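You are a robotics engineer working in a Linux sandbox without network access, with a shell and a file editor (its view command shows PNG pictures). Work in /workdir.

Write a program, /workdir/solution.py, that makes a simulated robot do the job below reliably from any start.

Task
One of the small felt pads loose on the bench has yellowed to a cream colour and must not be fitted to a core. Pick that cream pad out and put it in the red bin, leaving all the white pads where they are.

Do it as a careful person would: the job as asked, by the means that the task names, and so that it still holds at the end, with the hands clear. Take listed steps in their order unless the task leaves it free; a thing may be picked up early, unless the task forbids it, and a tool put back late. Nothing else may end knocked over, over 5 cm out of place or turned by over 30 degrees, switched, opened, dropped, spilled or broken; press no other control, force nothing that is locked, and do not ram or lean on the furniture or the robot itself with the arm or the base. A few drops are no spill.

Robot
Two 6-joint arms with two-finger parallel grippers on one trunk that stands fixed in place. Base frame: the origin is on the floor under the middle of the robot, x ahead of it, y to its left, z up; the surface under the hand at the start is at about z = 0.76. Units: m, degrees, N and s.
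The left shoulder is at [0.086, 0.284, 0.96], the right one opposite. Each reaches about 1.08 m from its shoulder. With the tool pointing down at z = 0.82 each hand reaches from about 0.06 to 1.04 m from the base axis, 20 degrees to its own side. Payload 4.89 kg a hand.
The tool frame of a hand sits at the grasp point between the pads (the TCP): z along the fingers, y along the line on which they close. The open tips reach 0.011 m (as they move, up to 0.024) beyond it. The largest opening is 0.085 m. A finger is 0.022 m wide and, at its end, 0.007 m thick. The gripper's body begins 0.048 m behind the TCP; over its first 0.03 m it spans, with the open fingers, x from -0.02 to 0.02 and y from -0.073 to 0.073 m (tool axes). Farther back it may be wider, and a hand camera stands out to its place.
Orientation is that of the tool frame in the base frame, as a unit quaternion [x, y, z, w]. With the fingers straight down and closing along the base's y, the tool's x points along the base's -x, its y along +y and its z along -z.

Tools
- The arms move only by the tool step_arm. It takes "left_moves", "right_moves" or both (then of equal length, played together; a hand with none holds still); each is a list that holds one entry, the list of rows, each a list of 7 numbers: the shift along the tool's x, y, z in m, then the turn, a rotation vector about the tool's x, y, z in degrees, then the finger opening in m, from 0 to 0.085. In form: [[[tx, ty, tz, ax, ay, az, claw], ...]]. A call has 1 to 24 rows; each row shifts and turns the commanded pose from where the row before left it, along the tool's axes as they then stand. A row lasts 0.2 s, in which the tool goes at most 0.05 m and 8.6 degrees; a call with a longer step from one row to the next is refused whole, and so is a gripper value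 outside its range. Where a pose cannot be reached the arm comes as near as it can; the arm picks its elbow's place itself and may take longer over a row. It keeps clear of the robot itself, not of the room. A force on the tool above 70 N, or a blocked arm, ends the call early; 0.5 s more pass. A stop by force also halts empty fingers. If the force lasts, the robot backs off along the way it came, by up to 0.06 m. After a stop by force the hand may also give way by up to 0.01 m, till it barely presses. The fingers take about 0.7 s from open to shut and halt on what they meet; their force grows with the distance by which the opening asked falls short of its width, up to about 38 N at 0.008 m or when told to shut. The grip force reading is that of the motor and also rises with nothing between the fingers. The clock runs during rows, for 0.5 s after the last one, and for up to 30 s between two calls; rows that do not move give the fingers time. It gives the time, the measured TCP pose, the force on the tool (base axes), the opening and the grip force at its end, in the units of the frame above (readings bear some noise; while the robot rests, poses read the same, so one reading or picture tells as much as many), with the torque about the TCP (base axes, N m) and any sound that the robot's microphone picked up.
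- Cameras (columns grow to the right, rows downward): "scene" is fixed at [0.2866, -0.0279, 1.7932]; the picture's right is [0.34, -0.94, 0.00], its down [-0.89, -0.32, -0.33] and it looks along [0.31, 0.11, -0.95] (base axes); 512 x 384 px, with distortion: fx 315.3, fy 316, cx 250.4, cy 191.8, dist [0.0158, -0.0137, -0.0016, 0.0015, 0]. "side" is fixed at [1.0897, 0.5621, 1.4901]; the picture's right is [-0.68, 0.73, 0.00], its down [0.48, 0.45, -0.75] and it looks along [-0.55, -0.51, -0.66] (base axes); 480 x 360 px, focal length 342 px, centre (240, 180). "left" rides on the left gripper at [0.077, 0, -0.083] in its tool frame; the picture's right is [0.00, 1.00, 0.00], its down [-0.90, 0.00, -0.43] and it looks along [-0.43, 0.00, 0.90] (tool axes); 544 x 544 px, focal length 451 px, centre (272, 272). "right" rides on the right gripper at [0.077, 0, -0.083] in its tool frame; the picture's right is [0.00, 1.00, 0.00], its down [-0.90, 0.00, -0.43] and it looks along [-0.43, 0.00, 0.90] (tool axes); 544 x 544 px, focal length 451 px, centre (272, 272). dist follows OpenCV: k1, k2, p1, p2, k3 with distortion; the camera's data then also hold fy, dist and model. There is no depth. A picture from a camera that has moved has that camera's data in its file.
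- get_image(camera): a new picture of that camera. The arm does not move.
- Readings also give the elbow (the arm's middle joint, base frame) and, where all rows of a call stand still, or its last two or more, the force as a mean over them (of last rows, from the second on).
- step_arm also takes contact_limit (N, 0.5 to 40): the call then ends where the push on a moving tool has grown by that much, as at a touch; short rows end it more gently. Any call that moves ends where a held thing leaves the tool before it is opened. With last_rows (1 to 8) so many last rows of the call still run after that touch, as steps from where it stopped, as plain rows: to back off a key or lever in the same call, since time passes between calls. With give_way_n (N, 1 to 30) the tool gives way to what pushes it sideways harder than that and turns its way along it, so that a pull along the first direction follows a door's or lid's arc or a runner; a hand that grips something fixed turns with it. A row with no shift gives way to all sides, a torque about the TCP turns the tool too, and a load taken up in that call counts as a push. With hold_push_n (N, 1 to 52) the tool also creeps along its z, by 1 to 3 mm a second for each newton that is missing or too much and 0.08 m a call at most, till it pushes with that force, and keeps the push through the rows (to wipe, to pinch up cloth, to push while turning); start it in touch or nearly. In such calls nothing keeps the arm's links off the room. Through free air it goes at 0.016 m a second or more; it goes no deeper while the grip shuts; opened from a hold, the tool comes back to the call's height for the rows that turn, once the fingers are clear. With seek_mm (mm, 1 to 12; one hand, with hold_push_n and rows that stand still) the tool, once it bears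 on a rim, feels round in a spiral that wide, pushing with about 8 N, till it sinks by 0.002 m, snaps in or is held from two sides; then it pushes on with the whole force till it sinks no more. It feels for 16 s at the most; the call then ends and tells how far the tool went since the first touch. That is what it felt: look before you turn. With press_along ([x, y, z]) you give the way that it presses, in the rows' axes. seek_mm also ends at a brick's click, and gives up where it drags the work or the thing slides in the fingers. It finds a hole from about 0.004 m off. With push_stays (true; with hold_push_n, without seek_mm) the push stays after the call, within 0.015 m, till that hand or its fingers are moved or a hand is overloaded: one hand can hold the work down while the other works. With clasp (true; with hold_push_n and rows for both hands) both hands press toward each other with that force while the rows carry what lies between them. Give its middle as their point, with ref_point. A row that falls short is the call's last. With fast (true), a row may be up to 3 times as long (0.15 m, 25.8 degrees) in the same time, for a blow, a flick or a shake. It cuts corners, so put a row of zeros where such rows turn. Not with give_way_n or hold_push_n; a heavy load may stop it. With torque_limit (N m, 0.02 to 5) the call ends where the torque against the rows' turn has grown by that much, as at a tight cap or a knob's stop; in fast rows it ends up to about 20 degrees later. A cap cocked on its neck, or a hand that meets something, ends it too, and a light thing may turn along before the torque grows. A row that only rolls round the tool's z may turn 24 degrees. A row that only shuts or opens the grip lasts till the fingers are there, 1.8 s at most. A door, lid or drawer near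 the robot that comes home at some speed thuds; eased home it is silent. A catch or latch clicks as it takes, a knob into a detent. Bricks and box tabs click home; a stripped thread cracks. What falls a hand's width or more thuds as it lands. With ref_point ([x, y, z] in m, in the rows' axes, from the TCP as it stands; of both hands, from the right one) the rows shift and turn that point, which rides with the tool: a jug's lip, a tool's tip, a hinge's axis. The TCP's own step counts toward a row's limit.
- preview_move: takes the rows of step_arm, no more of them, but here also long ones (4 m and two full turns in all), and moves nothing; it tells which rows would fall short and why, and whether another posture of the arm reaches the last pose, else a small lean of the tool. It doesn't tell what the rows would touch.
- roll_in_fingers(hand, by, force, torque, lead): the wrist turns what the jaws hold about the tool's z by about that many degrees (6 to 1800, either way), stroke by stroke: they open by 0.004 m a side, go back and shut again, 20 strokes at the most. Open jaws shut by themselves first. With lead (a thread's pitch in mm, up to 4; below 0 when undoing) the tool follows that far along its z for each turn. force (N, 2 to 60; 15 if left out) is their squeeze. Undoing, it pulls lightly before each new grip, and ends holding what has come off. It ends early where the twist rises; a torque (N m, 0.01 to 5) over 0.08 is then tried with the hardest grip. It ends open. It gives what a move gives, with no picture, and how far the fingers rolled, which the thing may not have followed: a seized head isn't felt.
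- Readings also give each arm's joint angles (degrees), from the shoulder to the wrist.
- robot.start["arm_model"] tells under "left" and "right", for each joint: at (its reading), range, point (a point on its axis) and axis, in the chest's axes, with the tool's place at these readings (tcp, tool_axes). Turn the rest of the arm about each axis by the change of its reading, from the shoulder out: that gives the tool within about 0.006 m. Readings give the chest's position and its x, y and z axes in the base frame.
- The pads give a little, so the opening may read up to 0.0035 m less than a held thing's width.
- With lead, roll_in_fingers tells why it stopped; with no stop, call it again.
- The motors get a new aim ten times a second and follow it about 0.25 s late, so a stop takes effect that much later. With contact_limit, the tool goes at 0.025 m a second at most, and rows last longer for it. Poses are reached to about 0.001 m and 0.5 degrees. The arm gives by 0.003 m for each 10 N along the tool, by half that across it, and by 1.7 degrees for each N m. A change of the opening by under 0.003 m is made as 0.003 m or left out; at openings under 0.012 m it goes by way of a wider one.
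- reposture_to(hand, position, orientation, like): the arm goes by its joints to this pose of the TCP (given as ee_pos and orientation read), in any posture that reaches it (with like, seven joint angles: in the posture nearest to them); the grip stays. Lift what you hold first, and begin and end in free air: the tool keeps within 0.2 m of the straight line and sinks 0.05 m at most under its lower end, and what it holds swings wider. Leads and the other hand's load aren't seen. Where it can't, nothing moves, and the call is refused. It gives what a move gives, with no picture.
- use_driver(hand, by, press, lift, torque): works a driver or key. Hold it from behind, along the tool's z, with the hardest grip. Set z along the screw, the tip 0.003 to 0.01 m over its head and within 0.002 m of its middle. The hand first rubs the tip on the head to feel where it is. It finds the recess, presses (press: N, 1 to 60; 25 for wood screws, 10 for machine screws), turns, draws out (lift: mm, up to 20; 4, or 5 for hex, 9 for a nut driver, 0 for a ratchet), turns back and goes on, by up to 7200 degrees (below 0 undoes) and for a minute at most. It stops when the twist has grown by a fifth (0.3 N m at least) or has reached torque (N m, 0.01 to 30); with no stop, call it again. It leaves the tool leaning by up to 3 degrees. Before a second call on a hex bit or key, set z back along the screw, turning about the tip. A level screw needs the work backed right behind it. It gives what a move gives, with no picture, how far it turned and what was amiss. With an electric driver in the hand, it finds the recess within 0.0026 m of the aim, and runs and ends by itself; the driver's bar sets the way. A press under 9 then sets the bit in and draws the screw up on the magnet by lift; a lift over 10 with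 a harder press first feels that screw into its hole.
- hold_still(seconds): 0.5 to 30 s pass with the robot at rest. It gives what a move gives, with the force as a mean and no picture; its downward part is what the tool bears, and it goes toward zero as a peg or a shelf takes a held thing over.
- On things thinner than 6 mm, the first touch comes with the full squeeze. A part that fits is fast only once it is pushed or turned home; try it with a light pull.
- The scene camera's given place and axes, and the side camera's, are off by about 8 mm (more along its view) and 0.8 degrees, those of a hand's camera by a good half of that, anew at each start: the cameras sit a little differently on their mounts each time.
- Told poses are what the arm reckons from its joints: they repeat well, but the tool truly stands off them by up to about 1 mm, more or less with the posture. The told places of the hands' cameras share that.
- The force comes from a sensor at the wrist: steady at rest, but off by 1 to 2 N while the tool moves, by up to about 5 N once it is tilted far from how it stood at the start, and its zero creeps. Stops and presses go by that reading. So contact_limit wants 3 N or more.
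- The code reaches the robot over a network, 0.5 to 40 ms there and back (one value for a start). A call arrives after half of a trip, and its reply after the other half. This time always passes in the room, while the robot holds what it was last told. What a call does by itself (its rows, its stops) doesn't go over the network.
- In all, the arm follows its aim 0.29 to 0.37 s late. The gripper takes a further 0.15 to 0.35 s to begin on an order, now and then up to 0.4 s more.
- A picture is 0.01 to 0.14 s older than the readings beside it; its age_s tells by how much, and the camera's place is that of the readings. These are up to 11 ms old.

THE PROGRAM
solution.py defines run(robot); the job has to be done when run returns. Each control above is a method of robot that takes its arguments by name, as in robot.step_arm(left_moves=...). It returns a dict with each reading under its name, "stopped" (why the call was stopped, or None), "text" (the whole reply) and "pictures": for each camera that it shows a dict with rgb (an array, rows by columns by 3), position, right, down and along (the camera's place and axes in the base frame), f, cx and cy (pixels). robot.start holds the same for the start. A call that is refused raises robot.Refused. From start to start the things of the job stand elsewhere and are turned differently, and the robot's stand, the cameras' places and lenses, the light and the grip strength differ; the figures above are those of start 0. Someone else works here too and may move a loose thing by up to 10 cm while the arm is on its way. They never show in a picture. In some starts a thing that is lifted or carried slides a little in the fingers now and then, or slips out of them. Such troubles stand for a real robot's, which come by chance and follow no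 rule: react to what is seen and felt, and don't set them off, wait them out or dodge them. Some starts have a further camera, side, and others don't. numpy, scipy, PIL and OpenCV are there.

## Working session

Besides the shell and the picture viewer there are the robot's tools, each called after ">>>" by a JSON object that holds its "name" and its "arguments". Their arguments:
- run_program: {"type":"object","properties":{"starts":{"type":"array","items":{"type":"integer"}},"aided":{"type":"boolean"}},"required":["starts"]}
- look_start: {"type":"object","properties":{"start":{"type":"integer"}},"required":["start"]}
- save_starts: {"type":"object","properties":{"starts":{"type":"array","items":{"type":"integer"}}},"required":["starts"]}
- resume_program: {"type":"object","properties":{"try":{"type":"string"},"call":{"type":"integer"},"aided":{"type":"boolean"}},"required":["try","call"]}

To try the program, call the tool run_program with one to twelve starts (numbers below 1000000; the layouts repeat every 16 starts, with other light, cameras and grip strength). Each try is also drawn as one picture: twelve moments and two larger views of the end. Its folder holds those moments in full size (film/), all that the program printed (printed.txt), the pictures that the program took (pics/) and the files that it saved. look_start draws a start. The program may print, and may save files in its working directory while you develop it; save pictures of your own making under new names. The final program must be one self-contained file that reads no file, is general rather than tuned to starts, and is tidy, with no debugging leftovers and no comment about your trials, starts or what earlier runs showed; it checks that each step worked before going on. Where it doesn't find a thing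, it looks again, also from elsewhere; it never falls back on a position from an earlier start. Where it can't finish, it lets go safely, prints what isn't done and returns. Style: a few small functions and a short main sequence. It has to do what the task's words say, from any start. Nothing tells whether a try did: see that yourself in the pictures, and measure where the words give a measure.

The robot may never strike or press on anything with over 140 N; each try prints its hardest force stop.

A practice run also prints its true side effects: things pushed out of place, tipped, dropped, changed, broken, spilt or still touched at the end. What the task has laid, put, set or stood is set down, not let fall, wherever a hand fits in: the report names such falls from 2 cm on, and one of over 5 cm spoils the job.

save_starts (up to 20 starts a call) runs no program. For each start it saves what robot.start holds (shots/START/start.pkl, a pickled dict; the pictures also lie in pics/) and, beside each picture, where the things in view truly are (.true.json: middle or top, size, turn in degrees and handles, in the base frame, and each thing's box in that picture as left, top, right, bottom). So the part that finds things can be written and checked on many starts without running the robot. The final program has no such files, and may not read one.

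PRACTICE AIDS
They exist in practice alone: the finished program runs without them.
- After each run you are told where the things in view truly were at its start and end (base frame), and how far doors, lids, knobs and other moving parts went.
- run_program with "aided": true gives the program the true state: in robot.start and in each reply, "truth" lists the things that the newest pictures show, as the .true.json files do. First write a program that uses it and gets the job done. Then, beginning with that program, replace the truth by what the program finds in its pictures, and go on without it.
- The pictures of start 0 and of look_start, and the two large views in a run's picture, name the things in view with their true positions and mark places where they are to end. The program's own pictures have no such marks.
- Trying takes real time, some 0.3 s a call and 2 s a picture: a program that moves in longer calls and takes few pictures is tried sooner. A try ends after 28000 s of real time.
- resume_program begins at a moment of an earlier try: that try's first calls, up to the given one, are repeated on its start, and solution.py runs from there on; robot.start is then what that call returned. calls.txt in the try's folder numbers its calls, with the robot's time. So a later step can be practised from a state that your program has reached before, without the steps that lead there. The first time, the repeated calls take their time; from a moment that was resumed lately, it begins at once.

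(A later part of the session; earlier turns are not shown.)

>>> {"name": "run_program", "arguments": {"starts": [3,9,10,15,7,1]}}

```text
start 3: the program ran to its end; ended at 51 s after 28 calls; force stops 0; side effects: none; picture: runs/005_start3/film.png
truly, at the start (base frame, m): reservoir pad middle [0.862, 0.196, 0.769], turned -119.0 degrees; reject bin middle [0.516, -0.19, 0.802], turned -73.0 degrees; reservoir pad middle [0.7, 0.24, 0.775], turned -90.0 degrees; reservoir pad middle [0.69, 0.19, 0.769], turned -90.0 degrees; reservoir pad middle [0.762, 0.226, 0.769], turned -46.0 degrees; reservoir pad middle [0.738, 0.167, 0.769], turned 100.0 degrees; reservoir pad middle [0.779, 0.255, 0.769], turned -30.0 degrees; reservoir pad middle [0.702, 0.132, 0.769], turned 35.0 degrees; wick sleeve middle [0.747, 0.355, 0.773], turned -102.0 degrees; wick sleeve middle [0.748, 0.36, 0.773], turned -104.0 degrees; reservoir pad middle [0.782, 0.292, 0.769], turned 5.0 degrees; wick sleeve middle [0.744, 0.352, 0.768], turned -84.0 degrees; wick sleeve middle [0.751, 0.369, 0.77], turned -105.0 degrees; reservoir pad middle [0.802, 0.216, 0.769], turned -18.0 degrees; wick sleeve middle [0.761, 0.364, 0.768], turned -56.0 degrees; wick sleeve middle [0.741, 0.379, 0.767], turned -20.0 degrees
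truly, at the end (base frame, m): reservoir pad middle [0.519, -0.183, 0.772], turned 112.0 degrees; reject bin middle [0.516, -0.19, 0.802], turned -73.0 degrees; bench scale tare button middle [0.574, -0.535, 0.779], slid to -0.0 (shut 0.0, open 0.002); batch card middle [0.61, -0.68, 0.761], turned -86.0 degrees; bench scale middle [0.66, -0.48, 0.769], turned -90.0 degrees
truly, parts that move: bench scale tare button slides from 0 (shut) to 2 (open) mm: -0 at the start, -0 to -0 on the way, -0 at the end
judge_pad cream [0.86, 0.1995, 0.769] yaw 61  a951
judge_pad cream [0.86, 0.1945, 0.769] yaw 60  a983
camera_error [-0.0032, -0.0025] -> [0.8632, 0.197, 0.769]
creep left t22.7 short 0.0003 z0.7868 yaw60 lean0 w0.0505 
creep left t39.3 short 0.0008 z0.7888 yaw-68 lean0 w0.0144 
The cream pad is in the red bin.

start 9: the program ran to its end; ended at 91 s after 52 calls; force stops 0; side effects: none; picture: runs/005_start9/film.png
truly, at the start (base frame, m): reservoir pad middle [0.912, 0.246, 0.769], turned -119.0 degrees; reject bin middle [0.882, -0.181, 0.802], turned 175.0 degrees; reservoir pad middle [0.74, 0.24, 0.769], turned -90.0 degrees; reservoir pad middle [0.75, 0.29, 0.775], turned -90.0 degrees; reservoir pad middle [0.752, 0.182, 0.769], turned 35.0 degrees; reservoir pad middle [0.75, 0.13, 0.769], turned -90.0 degrees; reservoir pad middle [0.788, 0.217, 0.769], turned 100.0 degrees; reservoir pad middle [0.805, 0.168, 0.769], turned 60.0 degrees; reservoir pad middle [0.812, 0.276, 0.769], turned -46.0 degrees; reservoir pad middle [0.76, 0.08, 0.769], turned -90.0 degrees; reservoir pad middle [0.835, 0.208, 0.769], turned 20.0 degrees; reservoir pad middle [0.829, 0.305, 0.769], turned -30.0 degrees; reservoir pad middle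 [0.818, 0.115, 0.769], turned 130.0 degrees; reservoir pad middle [0.74, 0.02, 0.769], turned -90.0 degrees; reservoir pad middle [0.852, 0.266, 0.769], turned -18.0 degrees; reservoir pad middle [0.832, 0.342, 0.769], turned 5.0 degrees
truly, at the end (base frame, m): reservoir pad middle [0.887, -0.181, 0.772], turned -179.0 degrees; reject bin middle [0.882, -0.181, 0.802], turned 175.0 degrees; bench scale tare button middle [0.624, -0.485, 0.779], slid to -0.0 (shut 0.0, open 0.002); batch card middle [0.66, -0.63, 0.761], turned -86.0 degrees
truly, parts that move: bench scale tare button slides from 0 (shut) to 2 (open) mm: -0 at the start, -0 to -0 on the way, -0 at the end
judge_pad cream [0.912, 0.2475, 0.769] yaw 59  a869
judge_pad cream [0.9115, 0.2455, 0.769] yaw 62  a669
camera_error [-0.0017, -0.0006] -> [0.9132, 0.2461, 0.769]
creep left t23.3 short -0.0008 z0.7857 yaw62 lean0 w0.0506 
creep left t38.4 short -0.0009 z0.7841 yaw-19 lean0 w0.0144 
judge_pad cream [0.5615, 0.2525, 0.769] yaw 160  a273
judge_pad cream [0.559, 0.2495, 0.769] yaw 161  a926
camera_error [0.0008, -0.0032] -> [0.5582, 0.2527, 0.769]
creep right t64.0 short 0.0001 z0.7866 yaw-19 lean0 w0.0506 
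creep right t80.7 short 0.0004 z0.7884 yaw1 lean0 w0.0144 
The cream pad is in the red bin.

start 10: the program ran to its end; ended at 90 s after 50 calls; force stops 0; side effects: none; picture: runs/005_start10/film.png
truly, at the start (base frame, m): reservoir pad middle [0.962, 0.196, 0.769], turned -119.0 degrees; reject bin middle [0.959, -0.222, 0.802], turned -142.0 degrees
truly, at the end (base frame, m): reservoir pad middle [0.948, -0.233, 0.772], turned -138.0 degrees; reject bin middle [0.959, -0.222, 0.802], turned -142.0 degrees; bench scale tare button middle [0.674, -0.535, 0.779], slid to -0.0 (shut 0.0, open 0.002)
truly, parts that move: bench scale tare button slides from 0 (shut) to 2 (open) mm: -0 at the start, -0 to -0 on the way, -0 at the end
judge_pad cream [0.964, 0.196, 0.769] yaw 60  a869
judge_pad cream [0.9635, 0.198, 0.769] yaw 61  a913
camera_error [0.0011, 0.0013] -> [0.9624, 0.1967, 0.769]
creep left t21.2 short -0.0003 z0.7896 yaw61 lean6 w0.0504 
creep left t36.3 short 0.0072 z0.7922 yaw-20 lean0 w0.0152 touch
judge_pad cream [0.6255, 0.208, 0.769] yaw 159  a898
judge_pad cream [0.6255, 0.2065, 0.769] yaw 159  a941
camera_error [0.0011, -0.0008] -> [0.6244, 0.2073, 0.769]
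creep right t61.5 short 0.0004 z0.7869 yaw-21 lean0 w0.05 
creep right t78.9 short 0.0076 z0.7956 yaw43 lean0 w0.0152 touch
The cream pad is in the red bin.

start 15: the program ran to its end; ended at 94 s after 50 calls; force stops 0; side effects: none; picture: runs/005_start15/film.png
truly, at the start (base frame, m): reservoir pad middle [0.962, 0.247, 0.769], turned -119.0 degrees; reject bin middle [0.954, -0.164, 0.802], turned -87.0 degrees; reservoir pad middle [0.8, 0.29, 0.775], turned -90.0 degrees; reservoir pad middle [0.79, 0.24, 0.769], turned -90.0 degrees; reservoir pad middle [0.802, 0.182, 0.769], turned 35.0 degrees; reservoir pad middle [0.838, 0.217, 0.769], turned 100.0 degrees; reservoir pad middle [0.862, 0.276, 0.769], turned -46.0 degrees; wick sleeve middle [0.847, 0.406, 0.773], turned -102.0 degrees; wick sleeve middle [0.848, 0.411, 0.773], turned -104.0 degrees; reservoir pad middle [0.879, 0.305, 0.769], turned -30.0 degrees; reservoir pad middle [0.8, 0.13, 0.769], turned -90.0 degrees; reservoir pad middle [0.882, 0.342, 0.769], turned 5.0 degrees; wick sleeve middle [0.851, 0.42, 0.77], turned -105.0 degrees; reservoir pad middle [0.855, 0.168, 0.769], turned 60.0 degrees; wick sleeve middle [0.861, 0.414, 0.768], turned -56.0 degrees; wick sleeve middle [0.862, 0.404, 0.765], turned -45.0 degrees
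truly, at the end (base frame, m): reservoir pad middle [0.976, -0.158, 0.772], turned -89.0 degrees; reject bin middle [0.954, -0.164, 0.802], turned -87.0 degrees; bench scale tare button middle [0.674, -0.485, 0.779], slid to -0.0 (shut 0.0, open 0.002)
truly, parts that move: bench scale tare button slides from 0 (shut) to 2 (open) mm: -0 at the start, -0 to -0 on the way, -0 at the end
judge_pad cream [0.962, 0.246, 0.769] yaw 61  a876
judge_pad cream [0.963, 0.246, 0.769] yaw 63  a909
camera_error [0.0005, -0.0007] -> [0.9625, 0.2467, 0.769]
creep left t24.0 short 0.0007 z0.7895 yaw63 lean4 w0.0503 
creep left t38.4 short 0.0081 z0.7931 yaw-19 lean0 w0.0152 touch
judge_pad cream [0.584, 0.2415, 0.769] yaw 159  a850
judge_pad cream [0.5885, 0.2405, 0.769] yaw 161  a894
camera_error [0.0029, 0.0026] -> [0.5856, 0.2379, 0.769]
creep right t64.0 short 0.0002 z0.7867 yaw-19 lean0 w0.05 
creep right t81.5 short 0.0045 z0.7975 yaw91 lean10 w0.0152 touch
The cream pad is in the red bin.

start 7: the program ran to its end; ended at 98 s after 54 calls; force stops 0; side effects: none; picture: runs/005_start7/film.png
truly, at the start (base frame, m): reservoir pad middle [0.912, 0.246, 0.769], turned -119.0 degrees; reject bin middle [0.831, -0.134, 0.802], turned -82.0 degrees; reservoir pad middle [0.74, 0.24, 0.769], turned -90.0 degrees; reservoir pad middle [0.75, 0.29, 0.775], turned -90.0 degrees; reservoir pad middle [0.752, 0.182, 0.769], turned 35.0 degrees; reservoir pad middle [0.75, 0.13, 0.769], turned -90.0 degrees; reservoir pad middle [0.788, 0.217, 0.769], turned 100.0 degrees; reservoir pad middle [0.76, 0.08, 0.769], turned -90.0 degrees; reservoir pad middle [0.805, 0.168, 0.769], turned 60.0 degrees; reservoir pad middle [0.812, 0.276, 0.769],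 turned -46.0 degrees; reservoir pad middle [0.74, 0.02, 0.769], turned -90.0 degrees; reservoir pad middle [0.835, 0.208, 0.769], turned 20.0 degrees; reservoir pad middle [0.818, 0.115, 0.769], turned 130.0 degrees; reservoir pad middle [0.829, 0.305, 0.769], turned -30.0 degrees; reservoir pad middle [0.846, 0.155, 0.769], turned 175.0 degrees; reservoir pad middle [0.852, 0.266, 0.769], turned -18.0 degrees
truly, at the end (base frame, m): reservoir pad middle [0.832, -0.134, 0.772], turned -85.0 degrees; reject bin middle [0.831, -0.134, 0.802], turned -82.0 degrees; bench scale tare button middle [0.624, -0.485, 0.779], slid to -0.0 (shut 0.0, open 0.002); batch card middle [0.66, -0.63, 0.761], turned -86.0 degrees
truly, parts that move: bench scale tare button slides from 0 (shut) to 2 (open) mm: -0 at the start, -0 to -0 on the way, -0 at the end
judge_pad cream [0.9145, 0.2415, 0.769] yaw 153  a861
judge_pad cream [0.917, 0.2435, 0.769] yaw 61  a893
judge_pad cream [0.9125, 0.242, 0.769] yaw 61  a831
camera_error [-0.001, -0.0046] -> [0.9135, 0.2466, 0.769]
creep left t27.4 short 0.0003 z0.7868 yaw61 lean0 w0.0504 
creep left t42.5 short 0.0002 z0.7852 yaw-18 lean0 w0.0143 
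judge_pad cream [0.5825, 0.2435, 0.769] yaw 160  a691
judge_pad cream [0.581, 0.2465, 0.769] yaw -23  a888
camera_error [-0.0029, 0.0004] -> [0.5839, 0.2461, 0.769]
creep right t68.0 short 0.0009 z0.7874 yaw-23 lean0 w0.0504 
creep right t85.6 short 0.0008 z0.7888 yaw95 lean0 w0.0143 
The cream pad is in the red bin.

start 1: the program ran to its end; ended at 54 s after 28 calls; force stops 0; side effects: none; picture: runs/005_start1/film.png
truly, at the start (base frame, m): reservoir pad middle [0.862, 0.246, 0.769], turned -119.0 degrees; reject bin middle [0.737, -0.215, 0.802], turned -108.0 degrees; reservoir pad middle [0.69, 0.24, 0.769], turned -90.0 degrees; reservoir pad middle [0.702, 0.182, 0.769], turned 35.0 degrees; reservoir pad middle [0.7, 0.29, 0.775], turned -90.0 degrees; reservoir pad middle [0.7, 0.13, 0.769], turned -90.0 degrees; reservoir pad middle [0.738, 0.217, 0.769], turned 100.0 degrees; reservoir pad middle [0.71, 0.08, 0.769], turned -90.0 degrees; reservoir pad middle [0.755, 0.168, 0.769], turned 60.0 degrees; reservoir pad middle [0.762, 0.276, 0.769], turned -46.0 degrees; reservoir pad middle [0.69, 0.02, 0.769], turned -90.0 degrees; reservoir pad middle [0.785, 0.208, 0.769], turned 20.0 degrees; reservoir pad middle [0.768, 0.115, 0.769], turned 130.0 degrees; bench scale middle [0.66, -0.43, 0.769], turned -90.0 degrees; reservoir pad middle [0.779, 0.305, 0.769], turned -30.0 degrees; reservoir pad middle [0.796, 0.155, 0.769], turned 175.0 degrees
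truly, at the end (base frame, m): reservoir pad middle [0.748, -0.195, 0.772], turned 77.0 degrees; reject bin middle [0.737, -0.215, 0.802], turned -108.0 degrees; bench scale tare button middle [0.574, -0.485, 0.779], slid to -0.0 (shut 0.0, open 0.002); batch card middle [0.61, -0.63, 0.761], turned -86.0 degrees; bench scale middle [0.66, -0.43, 0.769], turned -90.0 degrees; rubber stamp middle [0.73, -0.63, 0.799], turned -90.0 degrees
truly, parts that move: bench scale tare button slides from 0 (shut) to 2 (open) mm: -0 at the start, -0 to -0 on the way, -0 at the end
judge_pad cream [0.866, 0.2485, 0.769] yaw 61  a908
judge_pad cream [0.8605, 0.252, 0.769] yaw 61  a942
camera_error [-0.0004, 0.0055] -> [0.8609, 0.2465, 0.769]
creep left t22.6 short 0.0007 z0.7872 yaw61 lean0 w0.0504 
creep left t39.8 short 0.0010 z0.7911 yaw-103 lean4 w0.0144 touch
The cream pad is in the red bin.
```

```bash
cd /workdir && cat clean.py
```

```text
"""Pick the cream felt pad from among the white ones and set it down in the red bin.

A pose is the array [x, y, z, yaw, lean_x, lean_y]: the TCP, the tool's turn about the
vertical, and how far the fingers lean toward the base's x and y (angles in radians).
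"""
from collections import namedtuple
from itertools import product

import cv2
import numpy as np
from scipy import ndimage
from scipy.spatial.transform import Rotation

BENCH_Z = 0.76
BENCH_MIDDLE, BENCH_HALF = (0.72, 0.0), 0.7
PAD_WIDTH, PAD_THICKNESS, PAD_LENGTH = 0.032, 0.018, 0.030
PAD_Z = BENCH_Z + PAD_THICKNESS / 2
BIN_RIM_HALF, BIN_FLOOR_HALF = np.array([0.0765, 0.1015]), np.array([0.062, 0.087])
BIN_RIM_Z, BIN_FLOOR_Z = BENCH_Z + 0.085, BENCH_Z + 0.003

FULL_OPENING, RELEASE_OPENING = 0.085, 0.044
HELD_WIDTHS = (0.004, 0.025)    # one felt pad, squashed by the grip
TIP_REACH, TIP_HALF_WIDTH, TIP_THICKNESS = 0.024, 0.011, 0.007
WRIST_TO_TCP, WRIST_LINK, WRIST_OFFSET = 0.242, 0.1, 0.133
MAX_STRETCH = 0.803             # shoulder to wrist, with the elbow still a little bent
TRAVEL_Z = BENCH_Z + 0.135      # a carried pad clears the bin's rim
WIDE_LOOK, CLOSE_LOOK, SHADED_LOOK = 0.24, 0.135, 0.06    # from the TCP to the place looked at
TOUCH_N = 4
ATTEMPTS = 10

Pad = namedtuple("Pad", "centre yaw upright")    # yaw: the direction of its width
Bin = namedtuple("Bin", "xy yaw")                # yaw: the direction of its short sides
Sighting = namedtuple("Sighting", "pad view yaw")


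class Setback(Exception):
    """A step did not work out; the job goes on from a fresh look."""


# ---------------------------------------------------------------- geometry

def turned(points, yaw):
    """2D points turned about the origin."""
    cos, sin = np.cos(yaw), np.sin(yaw)
    return np.asarray(points) @ [[cos, sin], [-sin, cos]]


def distance(a, b):
    return float(np.hypot(a[0] - b[0], a[1] - b[1]))


def at_height(xy, z):
    return np.column_stack([xy, np.full(len(xy), z)])


def lattice(*axes):
    return np.array(list(product(*axes)))


def leaning(lean_x, lean_y):
    return Rotation.from_rotvec([lean_y, -lean_x, 0])


def rotation(pose):
    return leaning(*pose[4:]) * Rotation.from_euler("yz", [np.pi, pose[3]])


def tool_axis(pose):
    lean = np.hypot(*pose[4:])
    return np.array([*pose[4:] * np.sinc(lean / np.pi), -np.cos(lean)])


def shifted(pose, shift):
    return np.concatenate([pose[:3] + shift, pose[3:]])


def finger_tips(pose, opening):
    """Points all over the ends of both fingers."""
    across = opening / 2 + np.linspace(0, TIP_THICKNESS, 3)
    points = lattice(np.linspace(-TIP_HALF_WIDTH, TIP_HALF_WIDTH, 5), [*across, *-across], [TIP_REACH])
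    return rotation(pose).apply(points) + pose[:3]


def lowered_to(pose, opening, z):
    """The pose moved along the fingers till their lowest corner is at height z."""
    axis = tool_axis(pose)
    return shifted(pose, axis * (z - finger_tips(pose, opening)[:, 2].min()) / axis[2])


def bin_corners(bin_, half, z):
    return at_height(turned(lattice([-1, 1], [-1, 1]) * half, bin_.yaw) + bin_.xy, z)


def is_over(bin_, xy):
    return bool((abs(turned(np.subtract(xy[:2], bin_.xy), -bin_.yaw)) < BIN_RIM_HALF).all())


def bin_clearance(bin_, pose, opening):
    """The least distance between the bin's walls and the fingers, gripper body and camera."""
    span = np.linspace(-1, 1, 9)
    hand = np.vstack([lattice([-0.014, 0.014], span * (opening / 2 + 0.025), [0, -0.025]),
                      lattice([-0.02, 0.02], span * 0.073, [-0.048]),
                      lattice(0.068 + span * 0.03, [-0.022, 0, 0.022], [-0.069])])
    points = np.vstack([rotation(pose).apply(hand) + pose[:3], finger_tips(pose, opening)])
    xy = abs(turned(points[:, :2] - bin_.xy, -bin_.yaw))
    beside = np.maximum((BIN_FLOOR_HALF - xy).min(1), (xy - BIN_RIM_HALF).max(1))
    return np.maximum(beside, points[:, 2] - BIN_RIM_Z).min()


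def pad_height(upright):
    return PAD_LENGTH if upright else PAD_THICKNESS


def pad_ends(pad):
    """The rims of a pad's two flat, oval ends."""
    angle = np.linspace(0, 2 * np.pi, 20, endpoint=False)
    wide, thick = (np.sign(c) * abs(c) ** 0.85 * size / 2 for c, size in
                   ((np.cos(angle), PAD_WIDTH), (np.sin(angle), PAD_THICKNESS)))
    ends = []
    for side in (-1, 1):
        along = np.full(len(angle), side * PAD_LENGTH / 2)
        y, z = (thick, along) if pad.upright else (along, thick)
        ends.append(np.column_stack([turned(np.column_stack([wide, y]), pad.yaw), z]) + pad.centre)
    return ends


# ---------------------------------------------------------------- seeing

def project(picture, points):
    """The columns and rows at which points appear in a picture."""
    rays = points - picture["position"]
    depth = np.maximum(rays @ picture["along"], 1e-3)
    u, v = rays @ picture["right"] / depth, rays @ picture["down"] / depth
    k1, k2, p1, p2, k3 = picture.get("dist", np.zeros(5))
    r2 = np.minimum(u * u + v * v, 2.0)
    gain = 1 + r2 * (k1 + r2 * (k2 + r2 * k3))
    u, v = (u * gain + 2 * p1 * u * v + p2 * (r2 + 2 * u * u),
            v * gain + 2 * p2 * u * v + p1 * (r2 + 2 * v * v))
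    return (np.float32(picture["cx"] - 0.5 + picture["f"] * u),
            np.float32(picture["cy"] - 0.5 + picture.get("fy", picture["f"]) * v))


class View:
    """A picture redrawn as a map of a level plane, with its cells sorted by colour.

    white is the tint (log of red and green over blue) of a white pad in that camera.
    """

    def __init__(self, picture, centre, half, cell, white=(0, 0), z=PAD_Z):
        self.eye, self.cell, self.z = np.asarray(picture["position"]), cell, z
        self.origin = np.asarray(centre[:2]) - half
        steps = np.arange(0, 2 * half, cell)
        self.xy = np.dstack(np.meshgrid(steps, steps)) + self.origin
        column, row = project(picture, np.dstack([self.xy, np.full(self.xy.shape[:2], z)]))
        blur = np.clip(0.5 * cell * picture["f"] / (self.eye[2] - z), 0.4, 1.5)
        rgb = cv2.GaussianBlur(np.float32(picture["rgb"]), (0, 0), blur)
        self.seen = (column > 1) & (column < rgb.shape[1] - 2) & (row > 1) & (row < rgb.shape[0] - 2)
        rgb = 1 + cv2.remap(rgb, column, row, cv2.INTER_LINEAR)

        self.level, self.glaring = rgb.mean(2), rgb.max(2) > 249
        self.tint = tint = np.log(rgb[..., :2] / rgb[..., 2:]) - white
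        green = tint[..., 1] - tint[..., 0]
        yellow = np.where(self.glaring, tint.max(2), tint.mean(2))    # clipping only hides yellow
        self.bench = self.seen & (green > 0.16) & (green < 1.4) & (abs(tint[..., 1] - 0.25) < 0.4)
        self.red = self.seen & (green < -0.55) & (tint[..., 1] < -0.3 * green)
        self.pale = self.seen & (abs(green) < 0.11) & (abs(yellow) < 0.16) & (self.level > 40)
        readable = self.pale & (abs(green) < 0.06) & (self.level > 60) & (rgb[..., 2] < 250)
        self.cream = readable * np.interp(yellow, [0.04, 0.06, 0.12, 0.15], [0, 1, 1, 0])

    def area(self, weights):
        return weights.sum() * self.cell ** 2

    def covered(self, points):
        """The mask of the cells that a convex body with these corners hides."""
        rays = points - self.eye
        xy = self.eye[:2] + rays[:, :2] * (self.z - self.eye[2]) / rays[:, 2:]
        outline = cv2.convexHull(np.int32(np.round((xy - self.origin) / self.cell * 16)))
        return cv2.fillConvexPoly(np.zeros(self.seen.shape, np.uint8), outline, 1, shift=4) > 0

    def blobs(self, mask, least, most):
        """The masks of the connected patches whose area lies between least and most."""
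        side = max(2, round(0.005 / self.cell))
        mask = cv2.morphologyEx(np.uint8(mask), cv2.MORPH_OPEN, np.ones((side, side)))
        count, labels, stats, _ = cv2.connectedComponentsWithStats(mask)
        return [labels == i for i in range(1, count)
                if least < stats[i, cv2.CC_STAT_AREA] * self.cell ** 2 < most]

    def room(self, free):
        """Each cell's distance from the nearest one that is not free; negative within those."""
        return self.cell * (ndimage.distance_transform_edt(free) - ndimage.distance_transform_edt(~free))


def white_pads(view):
    """The middle and the usual tint of the pads that lie singly on the bench; None if too few."""
    places, tints = [], []
    for blob in view.blobs(view.seen & ~view.bench, 700e-6, 2200e-6):
        top = blob & view.pale & (view.level > max(90, 0.72 * view.level[blob].max()))
        readable = top & ~view.glaring
        if (top.sum() > 0.35 * blob.sum() and readable.sum() > 0.05 * blob.sum()
                and np.ptp(view.xy[blob], axis=0).max() < 0.06):
            places.append(view.xy[blob].mean(0))
            tints.append(np.median(view.tint[readable], axis=0))
    return (np.median(places, axis=0), np.median(tints, axis=0)) if len(places) >= 5 else None


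def cream_spots(view, count):
    """The places and areas of the largest cream patches that are no larger than a pad."""
    def area_within(side):
        cells = round(side / view.cell) | 1
        return cv2.boxFilter(view.cream, -1, (cells, cells), normalize=False) * view.cell ** 2

    area = 2 * area_within(0.044) - area_within(0.07)
    peaks = ndimage.gaussian_filter(area, 0.006 / view.cell)
    spots = []
    for _ in range(count):
        best = np.unravel_index(peaks.argmax(), peaks.shape)
        if area[best] > 50e-6:
            spots.append((view.xy[best], area[best]))
        peaks[np.linalg.norm(view.xy - view.xy[best], axis=2) < 0.04] = -np.inf
    return spots


def climb(score, starts, steps, rounds):
    """The parameters with the highest score that ever finer steps from these starts lead to."""
    moves = [sign * move for move in np.diag(steps) if move.any() for sign in (1, -1)]
    results = []
    for best in np.array(starts, float):
        value = score(best)
        for scale in 0.5 ** np.arange(rounds):
            before = -np.inf
            while value > before:
                before = value
                for move in moves:
                    trial = score(best + scale * move)
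                    if trial > value:
                        best, value = best + scale * move, trial
        results.append((value, best))
    return max(results, key=lambda result: result[0])[1]


def pad_faces(view, pad):
    """The masks of a pad's curved side and of the flat end that faces the camera."""
    ends = pad_ends(pad)
    end = np.zeros_like(view.seen)
    for rim in ends:
        if (view.eye - rim.mean(0)) @ (rim.mean(0) - pad.centre) > 0:
            end = view.covered(rim)
    return view.covered(np.vstack(ends)) & ~end, end


def fit_pad(view, xy):
    """Fit a lying or upright pad near xy, on the bench or on top of something.

    Only the curved side of the yellowed pad is cream; its ends look like any other pad's.
    """
    as_side = np.where(view.pale, np.maximum(1.2 * view.cream - 0.2, 0.8 * view.glaring - 0.2), -1)
    as_end = np.where(view.pale, 0.5 - view.cream, -1)

    def posed(values):
        x, y, yaw, raised, upright = values
        rest = np.array([x, y, BENCH_Z + pad_height(upright) / 2])
        sight = view.eye - rest
        return Pad(rest + sight * np.clip(raised, 0, 0.04) / sight[2], yaw, bool(upright))

    def score(values):
        side, end = pad_faces(view, posed(values))
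        return as_side[side].sum() + as_end[end].sum()

    starts = [[*xy, yaw, 0, upright] for yaw in np.radians(range(0, 180, 30)) for upright in (0, 1)]
    resting = climb(score, starts, [0.004, 0.004, 0.2, 0, 0], 4)
    raised = climb(score, [resting], [0.002, 0.002, 0.1, 0.008, 0], 3)
    return posed(raised if raised[3] > 0.01 else resting)


def judge_pad(view, pad):
    """Tell "cream", "glaring" (too bright to tell) or "other" of a fitted pad."""
    side, end = pad_faces(view, pad)
    readable = side & (~view.glaring | (view.cream > 0.5))
    if view.pale[side | end].mean() < 0.75:
        return "other"
    if view.area(view.cream[side]) > 180e-6 and view.cream[readable].mean() > 0.55:
        return "cream"
    return "glaring" if view.glaring[side].mean() > 0.3 else "other"


def fit_bin(view):
    """The red bin that a view of the plane of its rim shows, or None."""
    def outline(values):
        bin_ = Bin(values[:2], values[2])
        return view.covered(np.vstack([bin_corners(bin_, BIN_RIM_HALF, BIN_RIM_Z),
                                       bin_corners(bin_, BIN_FLOOR_HALF, BENCH_Z)]))

    for blob in sorted(view.blobs(view.red, 0.008, 0.07), key=np.sum, reverse=True):
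        red = view.covered(at_height(view.xy[blob], view.z))
        evidence = np.select([red, view.bench, view.seen], [1, -1, -0.2], 0)
        starts = [[*view.xy[red].mean(0), yaw] for yaw in np.radians([0, 45, 90, 135])]
        values = climb(lambda v: evidence[outline(v)].sum(), starts, [0.016, 0.016, 0.2], 4)
        fitted = outline(values)
        if (fitted & red).sum() > max(0.6 * fitted.sum(), 0.85 * red.sum()):
            return Bin(values[:2], values[2])
    return None


# ---------------------------------------------------------------- moving

class Arm:
    """One arm with its gripper and camera."""

    def __init__(self, robot, name):
        self.robot, self.name, self.reading = robot, name, robot.start
        self.shoulder = np.add(robot.start["chest position"], robot.start["arm_model"][name]["point"][0])
        self.opening = FULL_OPENING
        self.white = None

    @property
    def pose(self):
        tool = Rotation.from_quat(self.reading[self.name + "_orientation"])
        axis = tool.apply([0, 0, 1])
        lean = axis[:2] / np.sinc(np.arccos(np.clip(-axis[2], -1, 1)) / np.pi)
        ahead = (leaning(*lean).inv() * tool).apply([-1, 0, 0])
        return np.array([*self.reading[self.name + "_ee_pos"], np.arctan2(ahead[1], ahead[0]), *lean])

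    @property
    def width(self):
        return self.reading[self.name + "_width"]

    @property
    def holding(self):
        return self.opening == 0 and HELD_WIDTHS[0] < self.width < HELD_WIDTHS[1]

    def heading(self, xy):
        return np.arctan2(xy[1] - self.shoulder[1], xy[0] - self.shoulder[0])

    def reaches(self, pose):
        axis = tool_axis(pose)
        wrist = pose[:3] - WRIST_TO_TCP * axis - self.shoulder
        radius = np.hypot(*wrist[:2])
        lean = np.arctan2(axis[:2] @ wrist[:2] / radius, -axis[2])
        out = np.sqrt(max(radius ** 2 - WRIST_OFFSET ** 2, 0))
        return np.hypot(out - WRIST_LINK * np.cos(lean), wrist[2] - WRIST_LINK * np.sin(lean)) < MAX_STRETCH

    def aim(self, point, back=0.0, yaw=None, max_lean=40):
        """The most upright pose in reach that points at point from back metres off, or None."""
        heading = self.heading(point)
        for lean in np.radians(range(0, max_lean + 1, 2)):
            pose = np.array([*point, heading if yaw is None else yaw, *turned([lean, 0], heading)])
            pose = shifted(pose, -back * tool_axis(pose))
< truncated lines 349-425 >
...res"][camera]


# ---------------------------------------------------------------- planning

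def plan_grasp(arm, sighting, bin_, blocked):
    """The pose and opening that grip the pad with the most room for the fingers.

    Flat faces are preferred, since the pad may roll between fingers on its rounded edges.
    Closing directions in blocked have run into something before.
    """
    pad, view = sighting.pad, sighting.view
    own = ndimage.binary_dilation(view.covered(np.vstack(pad_ends(pad))), iterations=round(0.003 / view.cell))
    room = view.room(view.bench | own | (view.level < 40))
    heading, foot_z = arm.heading(pad.centre), pad.centre[2] - pad_height(pad.upright) / 2
    plans = []
    for quarter, gap, slide in product(range(4), (0.01, 0.007, 0.005, 0.003), (0, -0.005, 0.005)):
        twist = (pad.yaw + quarter * np.pi / 2 - heading + np.pi) % (2 * np.pi) - np.pi
        yaw, on_edges = heading + twist, quarter % 2
        pose = arm.aim(pad.centre + [*turned([slide, 0], yaw), 0], 0.02, yaw, max_lean=30)
        if pose is None or abs(twist) > np.radians(125):
            continue
        opening = 2 * gap + (PAD_WIDTH if on_edges else pad_height(not pad.upright))
        pose = lowered_to(pose, opening, foot_z + 0.0025)
        tips = finger_tips(pose, opening)
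        cells = (tips[:, 1::-1] - view.origin[::-1]).T / view.cell
        margin = min(gap, ndimage.map_coordinates(room, cells, order=1, mode="nearest").min(),
                     bin_clearance(bin_, pose, opening))
        drawbacks = (0.003 * on_edges + 0.1 * abs(slide) + 0.0005 * abs(yaw - sighting.yaw)
                     + max(0, tips[:, 2].max() - foot_z - 0.011)
                     + 0.005 * sum(abs(np.cos(yaw - other)) > 0.9 for other in blocked))
        plans.append((margin - drawbacks, pose, opening))
    if not plans:
        raise Setback("the cream pad lies out of reach")
    return max(plans, key=lambda plan: plan[0])[1:]


def plan_release(arm, bin_):
    """The pose that lays the pad on the bin's floor clear of its walls; None if there is none."""
    heading = arm.heading(bin_.xy)
    plans = []
    for offset in lattice([-0.02, 0, 0.02], [-0.04, -0.02, 0, 0.02, 0.04]):
        pose = arm.aim([*bin_.xy + turned(offset, bin_.yaw), BIN_FLOOR_Z], 0.03, max_lean=10)
        for twist in np.radians(range(-105, 106, 15)) if pose is not None else ():
            pose = lowered_to(np.array([*pose[:3], heading + twist, *pose[4:]]), RELEASE_OPENING,
                              BIN_FLOOR_Z + 0.001)
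            clearance = bin_clearance(bin_, pose, RELEASE_OPENING)
            if clearance > 0.007:
                drawbacks = 0.05 * np.hypot(*offset) + 0.001 * abs(pose[3] - arm.pose[3])
                plans.append((min(clearance, 0.012) - drawbacks, pose))
    return max(plans, key=lambda plan: plan[0])[1] if plans else None


def free_place(view, near, arms, needed):
    """The bare spot of the bench nearest to near that these arms reach upright, or None."""
    free = view.room(view.bench) > needed
    for arm in arms:
        free &= np.linalg.norm(view.xy - arm.shoulder[:2], axis=2) < 0.85
    places = view.xy[free]
    return places[np.linalg.norm(places - near[:2], axis=1).argmin()] if len(places) else None


def camera_error(first, second):
    """How far the second sighting is off, told from one made with the hand turned otherwise."""
    apart = complex(*(second.pad.centre - first.pad.centre)[:2])
    error = apart / (1 - np.exp(1j * (first.yaw - second.yaw)))
    return np.array([error.real, error.imag, 0])


# ---------------------------------------------------------------- the job

class Job:
    """The steps of the job, and what has been seen so far."""

    def __init__(self, robot):
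        self.robot = robot
        self.arms = [Arm(robot, "left"), Arm(robot, "right")]
        self.bin = None
        self.heap = np.array(BENCH_MIDDLE)    # the middle of the loose pads
        self.overviews = []                   # the bench in the fixed cameras
        self.last_place = None                # where the cream pad was last seen or held
        self.blocked = []

    def carrier(self):
        return next((arm for arm in self.arms if arm.holding), None)

    def arm_for(self, xy):
        """Of the arms that reach xy at ease, the one nearer the bin; the other gets out of its way."""
        easy = [arm for arm in self.arms if arm.aim([*xy[:2], PAD_Z], 0.02, max_lean=8) is not None]
        goal = self.bin.xy if easy and self.bin else xy
        chosen = min(easy or self.arms, key=lambda arm: distance(arm.shoulder, goal))
        for arm in self.arms:
            if arm is not chosen:
                arm.park()
        return chosen

    def sweep(self, near):
        """Look over the bench with the hand cameras, nearest places first."""
        places = lattice([0.48, 0.68, 0.88], [-0.5, -0.25, 0, 0.25, 0.5])
        for place in sorted(places, key=lambda xy: distance(xy, near)):
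            yield self.arm_for(place), place

    def look_wide(self, arm, xy):
        arm.travel(arm.aim([*xy[:2], PAD_Z], WIDE_LOOK))
        return arm.picture()

    def survey(self):
        """With both arms out of the way, find the pads and the bin in the fixed cameras."""
        for arm in self.arms:
            arm.park()
        cameras = sorted(set(self.robot.start["pictures"]) - {"left", "right"})
        self.overviews, heaps, bins = [], [], []
        for picture in (take_picture(self.robot, camera) for camera in cameras):
            pads = white_pads(View(picture, BENCH_MIDDLE, BENCH_HALF, 0.0025))
            self.overviews.append(View(picture, BENCH_MIDDLE, BENCH_HALF, 0.0025, pads[1] if pads else 0))
            heaps += [pads[0]] if pads else []
            bins.append(fit_bin(View(picture, BENCH_MIDDLE, BENCH_HALF, 0.004, z=BIN_RIM_Z)))
        self.heap = heaps[0] if heaps else self.heap
        self.bin = next(filter(None, bins), None) or self.search_bin()

    def search_bin(self):
        for arm, place in self.sweep(self.bin.xy if self.bin else BENCH_MIDDLE):
            found = fit_bin(View(self.look_wide(arm, place), place, 0.35, 0.003, z=BIN_RIM_Z))
            if found:
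                return found
        raise Setback("no red bin is to be seen")

    def learn_white(self, arm):
        """Measure the tint of the white pads in a hand's camera."""
        for offset in ([0, 0], [0, -0.1], [0, 0.1], [-0.1, 0], [0.1, 0]):
            if arm.white is None:
                place = self.heap + offset
                pads = white_pads(View(self.look_wide(arm, place), place, 0.3, 0.0015))
                arm.white = pads[1] if pads else None
        if arm.white is None:
            raise Setback("too few white pads are in view to judge colours by")

    def sight(self, arm, xy, yaw=None):
        """Look closely at a place; the sighting of the cream pad there, or None."""
        pose = arm.aim([*xy[:2], PAD_Z], CLOSE_LOOK, yaw)
        arm.travel(pose)
        for in_shade in (False, True):
            picture = arm.picture()
            spots = cream_spots(View(picture, xy, 0.07, 0.001, arm.white), 1)
            xy = spots[0][0] if spots else xy[:2]
            view = View(picture, xy, 0.065, 0.0007, arm.white)
            pad = fit_pad(view, xy)
            verdict = judge_pad(view, pad)
            if verdict == "cream":
                return Sighting(pad, view, pose[3])
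            shading = arm.aim(pad.centre, SHADED_LOOK, pose[3])
            if (verdict != "glaring" or in_shade or shading is None
                    or bin_clearance(self.bin, shading, FULL_OPENING) < 0.01):
                return None
            arm.creep(shading)

    def likely_places(self):
        """Where the cream pad may be: near its last place, in the overviews, then anywhere."""
        def spots_around(arm, place):
            self.learn_white(arm)
            view = View(self.look_wide(arm, place), place, 0.3, 0.002, arm.white)
            return [xy for xy, _ in cream_spots(view, 3)]

        near = self.heap if self.last_place is None else self.last_place
        hints = [spot for view in self.overviews for spot in cream_spots(view, 6)]
        hints.sort(key=lambda spot: -spot[1] / (1 + (distance(spot[0], near) / 0.15) ** 2))
        yield from (xy for xy, _ in hints[:2])
        if self.last_place is not None:
            yield self.last_place
            yield from spots_around(self.arm_for(near), near)
        yield from (xy for xy, _ in hints[2:5])
        for arm, place in self.sweep(near):
            yield from spots_around(arm, place)

    def find_pad(self):
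        """The arm that has the cream pad in close view, and its sighting."""
        tried = []
        for xy in self.likely_places():
            if (is_over(self.bin, xy) or any(distance(xy, other) < 0.025 for other in tried)
                    or all(arm.aim([*xy[:2], PAD_Z], 0.02, max_lean=30) is None for arm in self.arms)):
                continue
            tried.append(xy)
            arm = self.arm_for(xy)
            self.learn_white(arm)
            sighting = self.sight(arm, xy)
            if sighting:
                self.last_place = sighting.pad.centre
                return arm, sighting
        raise Setback("no cream pad is to be seen")

    def sight_again(self, arm, earlier, yaw):
        sighting = self.sight(arm, earlier.pad.centre, yaw)
        if not sighting or distance(sighting.pad.centre, earlier.pad.centre) > 0.018:
            raise Setback("the cream pad is no longer seen where it was")
        return sighting

    def pick(self, arm, first):
        """Grip and lift the pad, having seen it from two sides to cancel the camera's error."""
        yaw = plan_grasp(arm, first, self.bin, self.blocked)[0][3]
        if abs(yaw - first.yaw) < np.radians(50):
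            first = self.sight_again(arm, first, yaw - np.copysign(np.radians(60), yaw - first.yaw))
        second = self.sight_again(arm, first, yaw)
        grasp, opening = plan_grasp(arm, second, self.bin, self.blocked)
        error = camera_error(first, second)
        if np.linalg.norm(error) > 0.011:
            raise Setback("two looks at the cream pad disagree")
        grasp = shifted(grasp, -error)
        if abs(grasp[3] - yaw) > np.radians(20):
            arm.travel(grasp)
        arm.set_fingers(opening)
        arm.move(shifted(grasp, -0.05 * tool_axis(grasp)))
        if arm.creep(grasp) > 0.004:
            self.blocked.append(grasp[3])
            raise Setback("the fingers met something on their way down")
        arm.set_fingers(0)
        if not arm.holding:
            arm.set_fingers(opening)
            raise Setback("the fingers did not close on one pad")
        self.blocked.clear()
        arm.rise()

    def look_into_bin(self, arm):
        """Find the bin anew from straight above it; gives that view."""
        height = 0.19
        for _ in range(4):
            arm.travel(arm.aim([*self.bin.xy, BENCH_Z], height, max_lean=46))
            view = View(arm.picture(), self.bin.xy, 0.25, 0.002, z=BIN_RIM_Z)
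            found, expected = fit_bin(view), self.bin
            self.bin = found or expected
            if found and distance(found.xy, expected.xy) < 0.035:
                return view
            height = 0.19 if found else 0.3
        raise Setback("the bin is not where it was")

    def lay_down(self, arm, pose):
        """Lower the pad till it touches down, let go and lift the hand clear."""
        arm.travel(pose)
        arm.move(shifted(pose, [0, 0, TRAVEL_Z - pose[2] - 0.015]))
        short = arm.creep(pose)
        if not arm.holding:
            raise Setback("the pad slipped out of the fingers")
        if short > 0.025:
            raise Setback("the hand met something on its way down")
        self.last_place = arm.pose[:2]
        arm.set_fingers(RELEASE_OPENING)
        arm.rise()
        arm.set_fingers(FULL_OPENING)

    def put_in_bin(self, arm):
        """Lay the held pad in the bin; False if this arm cannot get into it."""
        if plan_release(arm, self.bin) is None:
            return False
        self.look_into_bin(arm)
        pose = plan_release(arm, self.bin)
        if pose is not None:
            self.lay_down(arm, pose)
        return pose is not None

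    def put_on_bench(self, arm):
        """Lay the held pad on a bare part of the bench that both arms reach."""
        wishes = (free_place(view, self.heap, self.arms, needed)
                  for needed in (0.09, 0.06, 0.04) for view in self.overviews)
        for wish in (xy for xy in wishes if xy is not None):
            arm.travel(arm.aim([*wish, BENCH_Z], 0.19))
            place = free_place(View(arm.picture(), wish, 0.12, 0.002), wish, self.arms, 0.04)
            if place is not None:
                return self.lay_down(arm, lowered_to(arm.aim([*place, BENCH_Z]), RELEASE_OPENING,
                                                     BENCH_Z + 0.001))
        raise Setback("the bench has no bare place for the pad")

    def pad_is_in_bin(self, arm):
        view = self.look_into_bin(arm)
        floor = view.covered(bin_corners(self.bin, BIN_RIM_HALF - 0.005, BIN_RIM_Z))
        return bool(view.blobs(view.pale & floor & (view.level > 80), 80e-6, 1200e-6))

    def attempt(self):
        """Take the job as far as it goes from how things stand; tell whether it is done."""
        self.survey()
        arm = self.carrier()
        if arm is None:
            lost_near_bin = self.last_place is not None and distance(self.last_place, self.bin.xy) < 0.2
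            if lost_near_bin and self.pad_is_in_bin(self.arm_for(self.bin.xy)):
                return True
            arm, sighting = self.find_pad()
            self.pick(arm, sighting)
        if self.put_in_bin(arm):
            return self.pad_is_in_bin(arm)
        self.put_on_bench(arm)
        return False

    def recover(self):
        """Lift the hands clear, note where a carried pad was, and open empty fingers."""
        for arm in self.arms:
            if arm.opening == 0:
                self.last_place = arm.pose[:2]
                arm.set_fingers(0)
            arm.rise()
            if not arm.holding and arm.width < FULL_OPENING - 0.003:
                arm.set_fingers(FULL_OPENING)

    def finish(self):
        """Lay down whatever is still held and draw both hands back."""
        if self.carrier():
            self.put_on_bench(self.carrier())
        for arm in self.arms:
            arm.park()


def run(robot):
    job = Job(robot)

    def tried(step):
        try:
            return step()
        except (Setback, robot.Refused) as setback:
            print(f"Setback: {setback}")
            if step != job.recover:
                tried(job.recover)
            return False

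    done = any(tried(job.attempt) for _ in range(ATTEMPTS))
    tried(job.finish)
    print("The cream pad is in the red bin." if done else "Not done: the cream pad is not in the red bin.")
```

```bash
cd /workdir && cat dbg_tail.py && ls runs && ls runs/005_* | head -50
```

```text
# ---- debug harness
def _wrap(owner, name, fmt):
    f = getattr(owner, name) if not isinstance(owner, dict) else owner[name]
    def g(*a, **k):
        r = f(*a, **k)
        print(name, fmt(r, *a))
        return r
    if isinstance(owner, dict): owner[name] = g
    else: setattr(owner, name, g)
_r = lambda v, n=3: np.round(v, n).tolist()
_wrap(globals(), 'judge_pad', lambda r, v, p: f"{r} {_r(p.centre, 4)} yaw {np.degrees(p.yaw):.0f} {'U' if p.upright else ''} a{v.area(v.cream[pad_faces(v, p)[0]])*1e6:.0f}")
_wrap(globals(), 'camera_error', lambda r, a, b: f"{_r(r[:2], 4)} -> {_r(b.pad.centre - r, 4)}")
_wrap(Arm, 'creep', lambda r, a, g: f"{a.name} t{a.reading['time']} short {r:.4f} z{a.pose[2]:.4f} yaw{np.degrees(g[3]):.0f} lean{np.degrees(np.hypot(*g[4:])):.0f} w{a.width} {'touch' if a.reading['stopped'] else ''}")
002_start0
002_start11
003_start1
003_start10
003_start13
003_start15
003_start2
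003_start22
003_start24
003_start3
003_start4
003_start5
003_start7
003_start9
005_start1
005_start10
005_start15
005_start3
005_start7
005_start9
runs/005_start1:
calls.txt
film
film.png
pics
printed.txt
solution.py

runs/005_start10:
calls.txt
film
film.png
pics
printed.txt
solution.py

runs/005_start15:
calls.txt
film
film.png
pics
printed.txt
solution.py

runs/005_start3:
calls.txt
film
film.png
pics
printed.txt
solution.py

runs/005_start7:
calls.txt
film
film.png
pics
printed.txt
solution.py

runs/005_start9:
calls.txt
film
film.png
pics
printed.txt
solution.py
```

```bash
cd /workdir && sed -n 345,430p clean.py
```

```text
        for lean in np.radians(range(0, max_lean + 1, 2)):
            pose = np.array([*point, heading if yaw is None else yaw, *turned([lean, 0], heading)])
            pose = shifted(pose, -back * tool_axis(pose))
            if self.reaches(pose):
                return pose
        return None

    def play(self, rows, **options):
        """Run rows; tell whether they all ran."""
        for first in range(0, len(rows), 24):
            moves = [np.array(rows[first:first + 24], float).tolist()]
            self.reading = self.robot.step_arm(**{self.name + "_moves": moves}, **options)
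            if self.reading["stopped"]:
                return False
        return True

    def rows_to(self, goal, step):
        start = self.pose
        turn = abs(goal[3] - start[3]) + np.linalg.norm(goal[4:] - start[4:])
        count = 1 + int(max(np.linalg.norm(goal[:3] - start[:3]) / step, turn / np.radians(8)))
        poses = np.linspace(start, goal, count + 1)
        rows = []
        for here, there in zip(poses, [*poses[1:], goal]):
            into_tool = rotation(here).inv()
            rows.append([*into_tool.apply(there[:3] - here[:3]),
                         *(into_tool * rotation(there)).as_rotvec(degrees=True), self.opening])
        return rows

    def move(self, goal):
        """Go straight to a pose through free air."""
        if not self.play(self.rows_to(goal, 0.035)):
            raise Setback(self.reading["stopped"])
        if np.linalg.norm(self.pose[:3] - goal[:3]) > 0.012:
            raise Setback(f"the {self.name} hand fell short of its goal")

    def creep(self, goal):
        """Go slowly to a pose, stopping at a touch; tell how far above it the hand ends."""
        self.play(self.rows_to(goal, 0.004), contact_limit=TOUCH_N)
        return self.pose[2] - goal[2]

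    def above(self, pose):
        """The pose at travelling height over a lower one."""
        if pose[2] > TRAVEL_Z - 0.01:
            return pose
        upright = self.aim([*pose[:2], TRAVEL_Z], yaw=pose[3])
        same_lean = shifted(pose, [0, 0, TRAVEL_Z - pose[2]])
        return same_lean if upright is None or self.reaches(same_lean) else upright

    def rise(self):
        if self.pose[2] < TRAVEL_Z - 0.01:
            self.move(self.above(self.pose))

    def travel(self, goal):
        """Go to a pose, or as far as over it, without sinking below travelling height."""
        if goal is None:
            raise Setback(f"a place lies beyond the {self.name} hand's reach")
        self.rise()
        self.move(self.above(goal))

    def park(self):
        """Wait beside the trunk, clear of the other arm and of the fixed cameras' view."""
        home = np.array([*self.shoulder + [0.34, 0.13 * np.sign(self.shoulder[1]), 0.12], 0, 0, 0])
        if np.linalg.norm(self.pose[:3] - home[:3]) > 0.02:
            self.travel(home)

    def set_fingers(self, opening):
        self.opening = opening
        for _ in range(3):
            before = self.width
            self.play([[0, 0, 0, 0, 0, 0, opening]])
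            if abs(self.width - opening) < 0.003 or (opening == 0 and abs(self.width - before) < 0.002):
                return
        raise Setback(f"the {self.name} fingers did not follow")

    def picture(self):
        return take_picture(self.robot, self.name)


def take_picture(robot, camera):
    return robot.get_image(camera=camera)["pictures"][camera]


# ---------------------------------------------------------------- planning

def plan_grasp(arm, sighting, bin_, blocked):
    """The pose and opening that grip the pad with the most room for the fingers.
```

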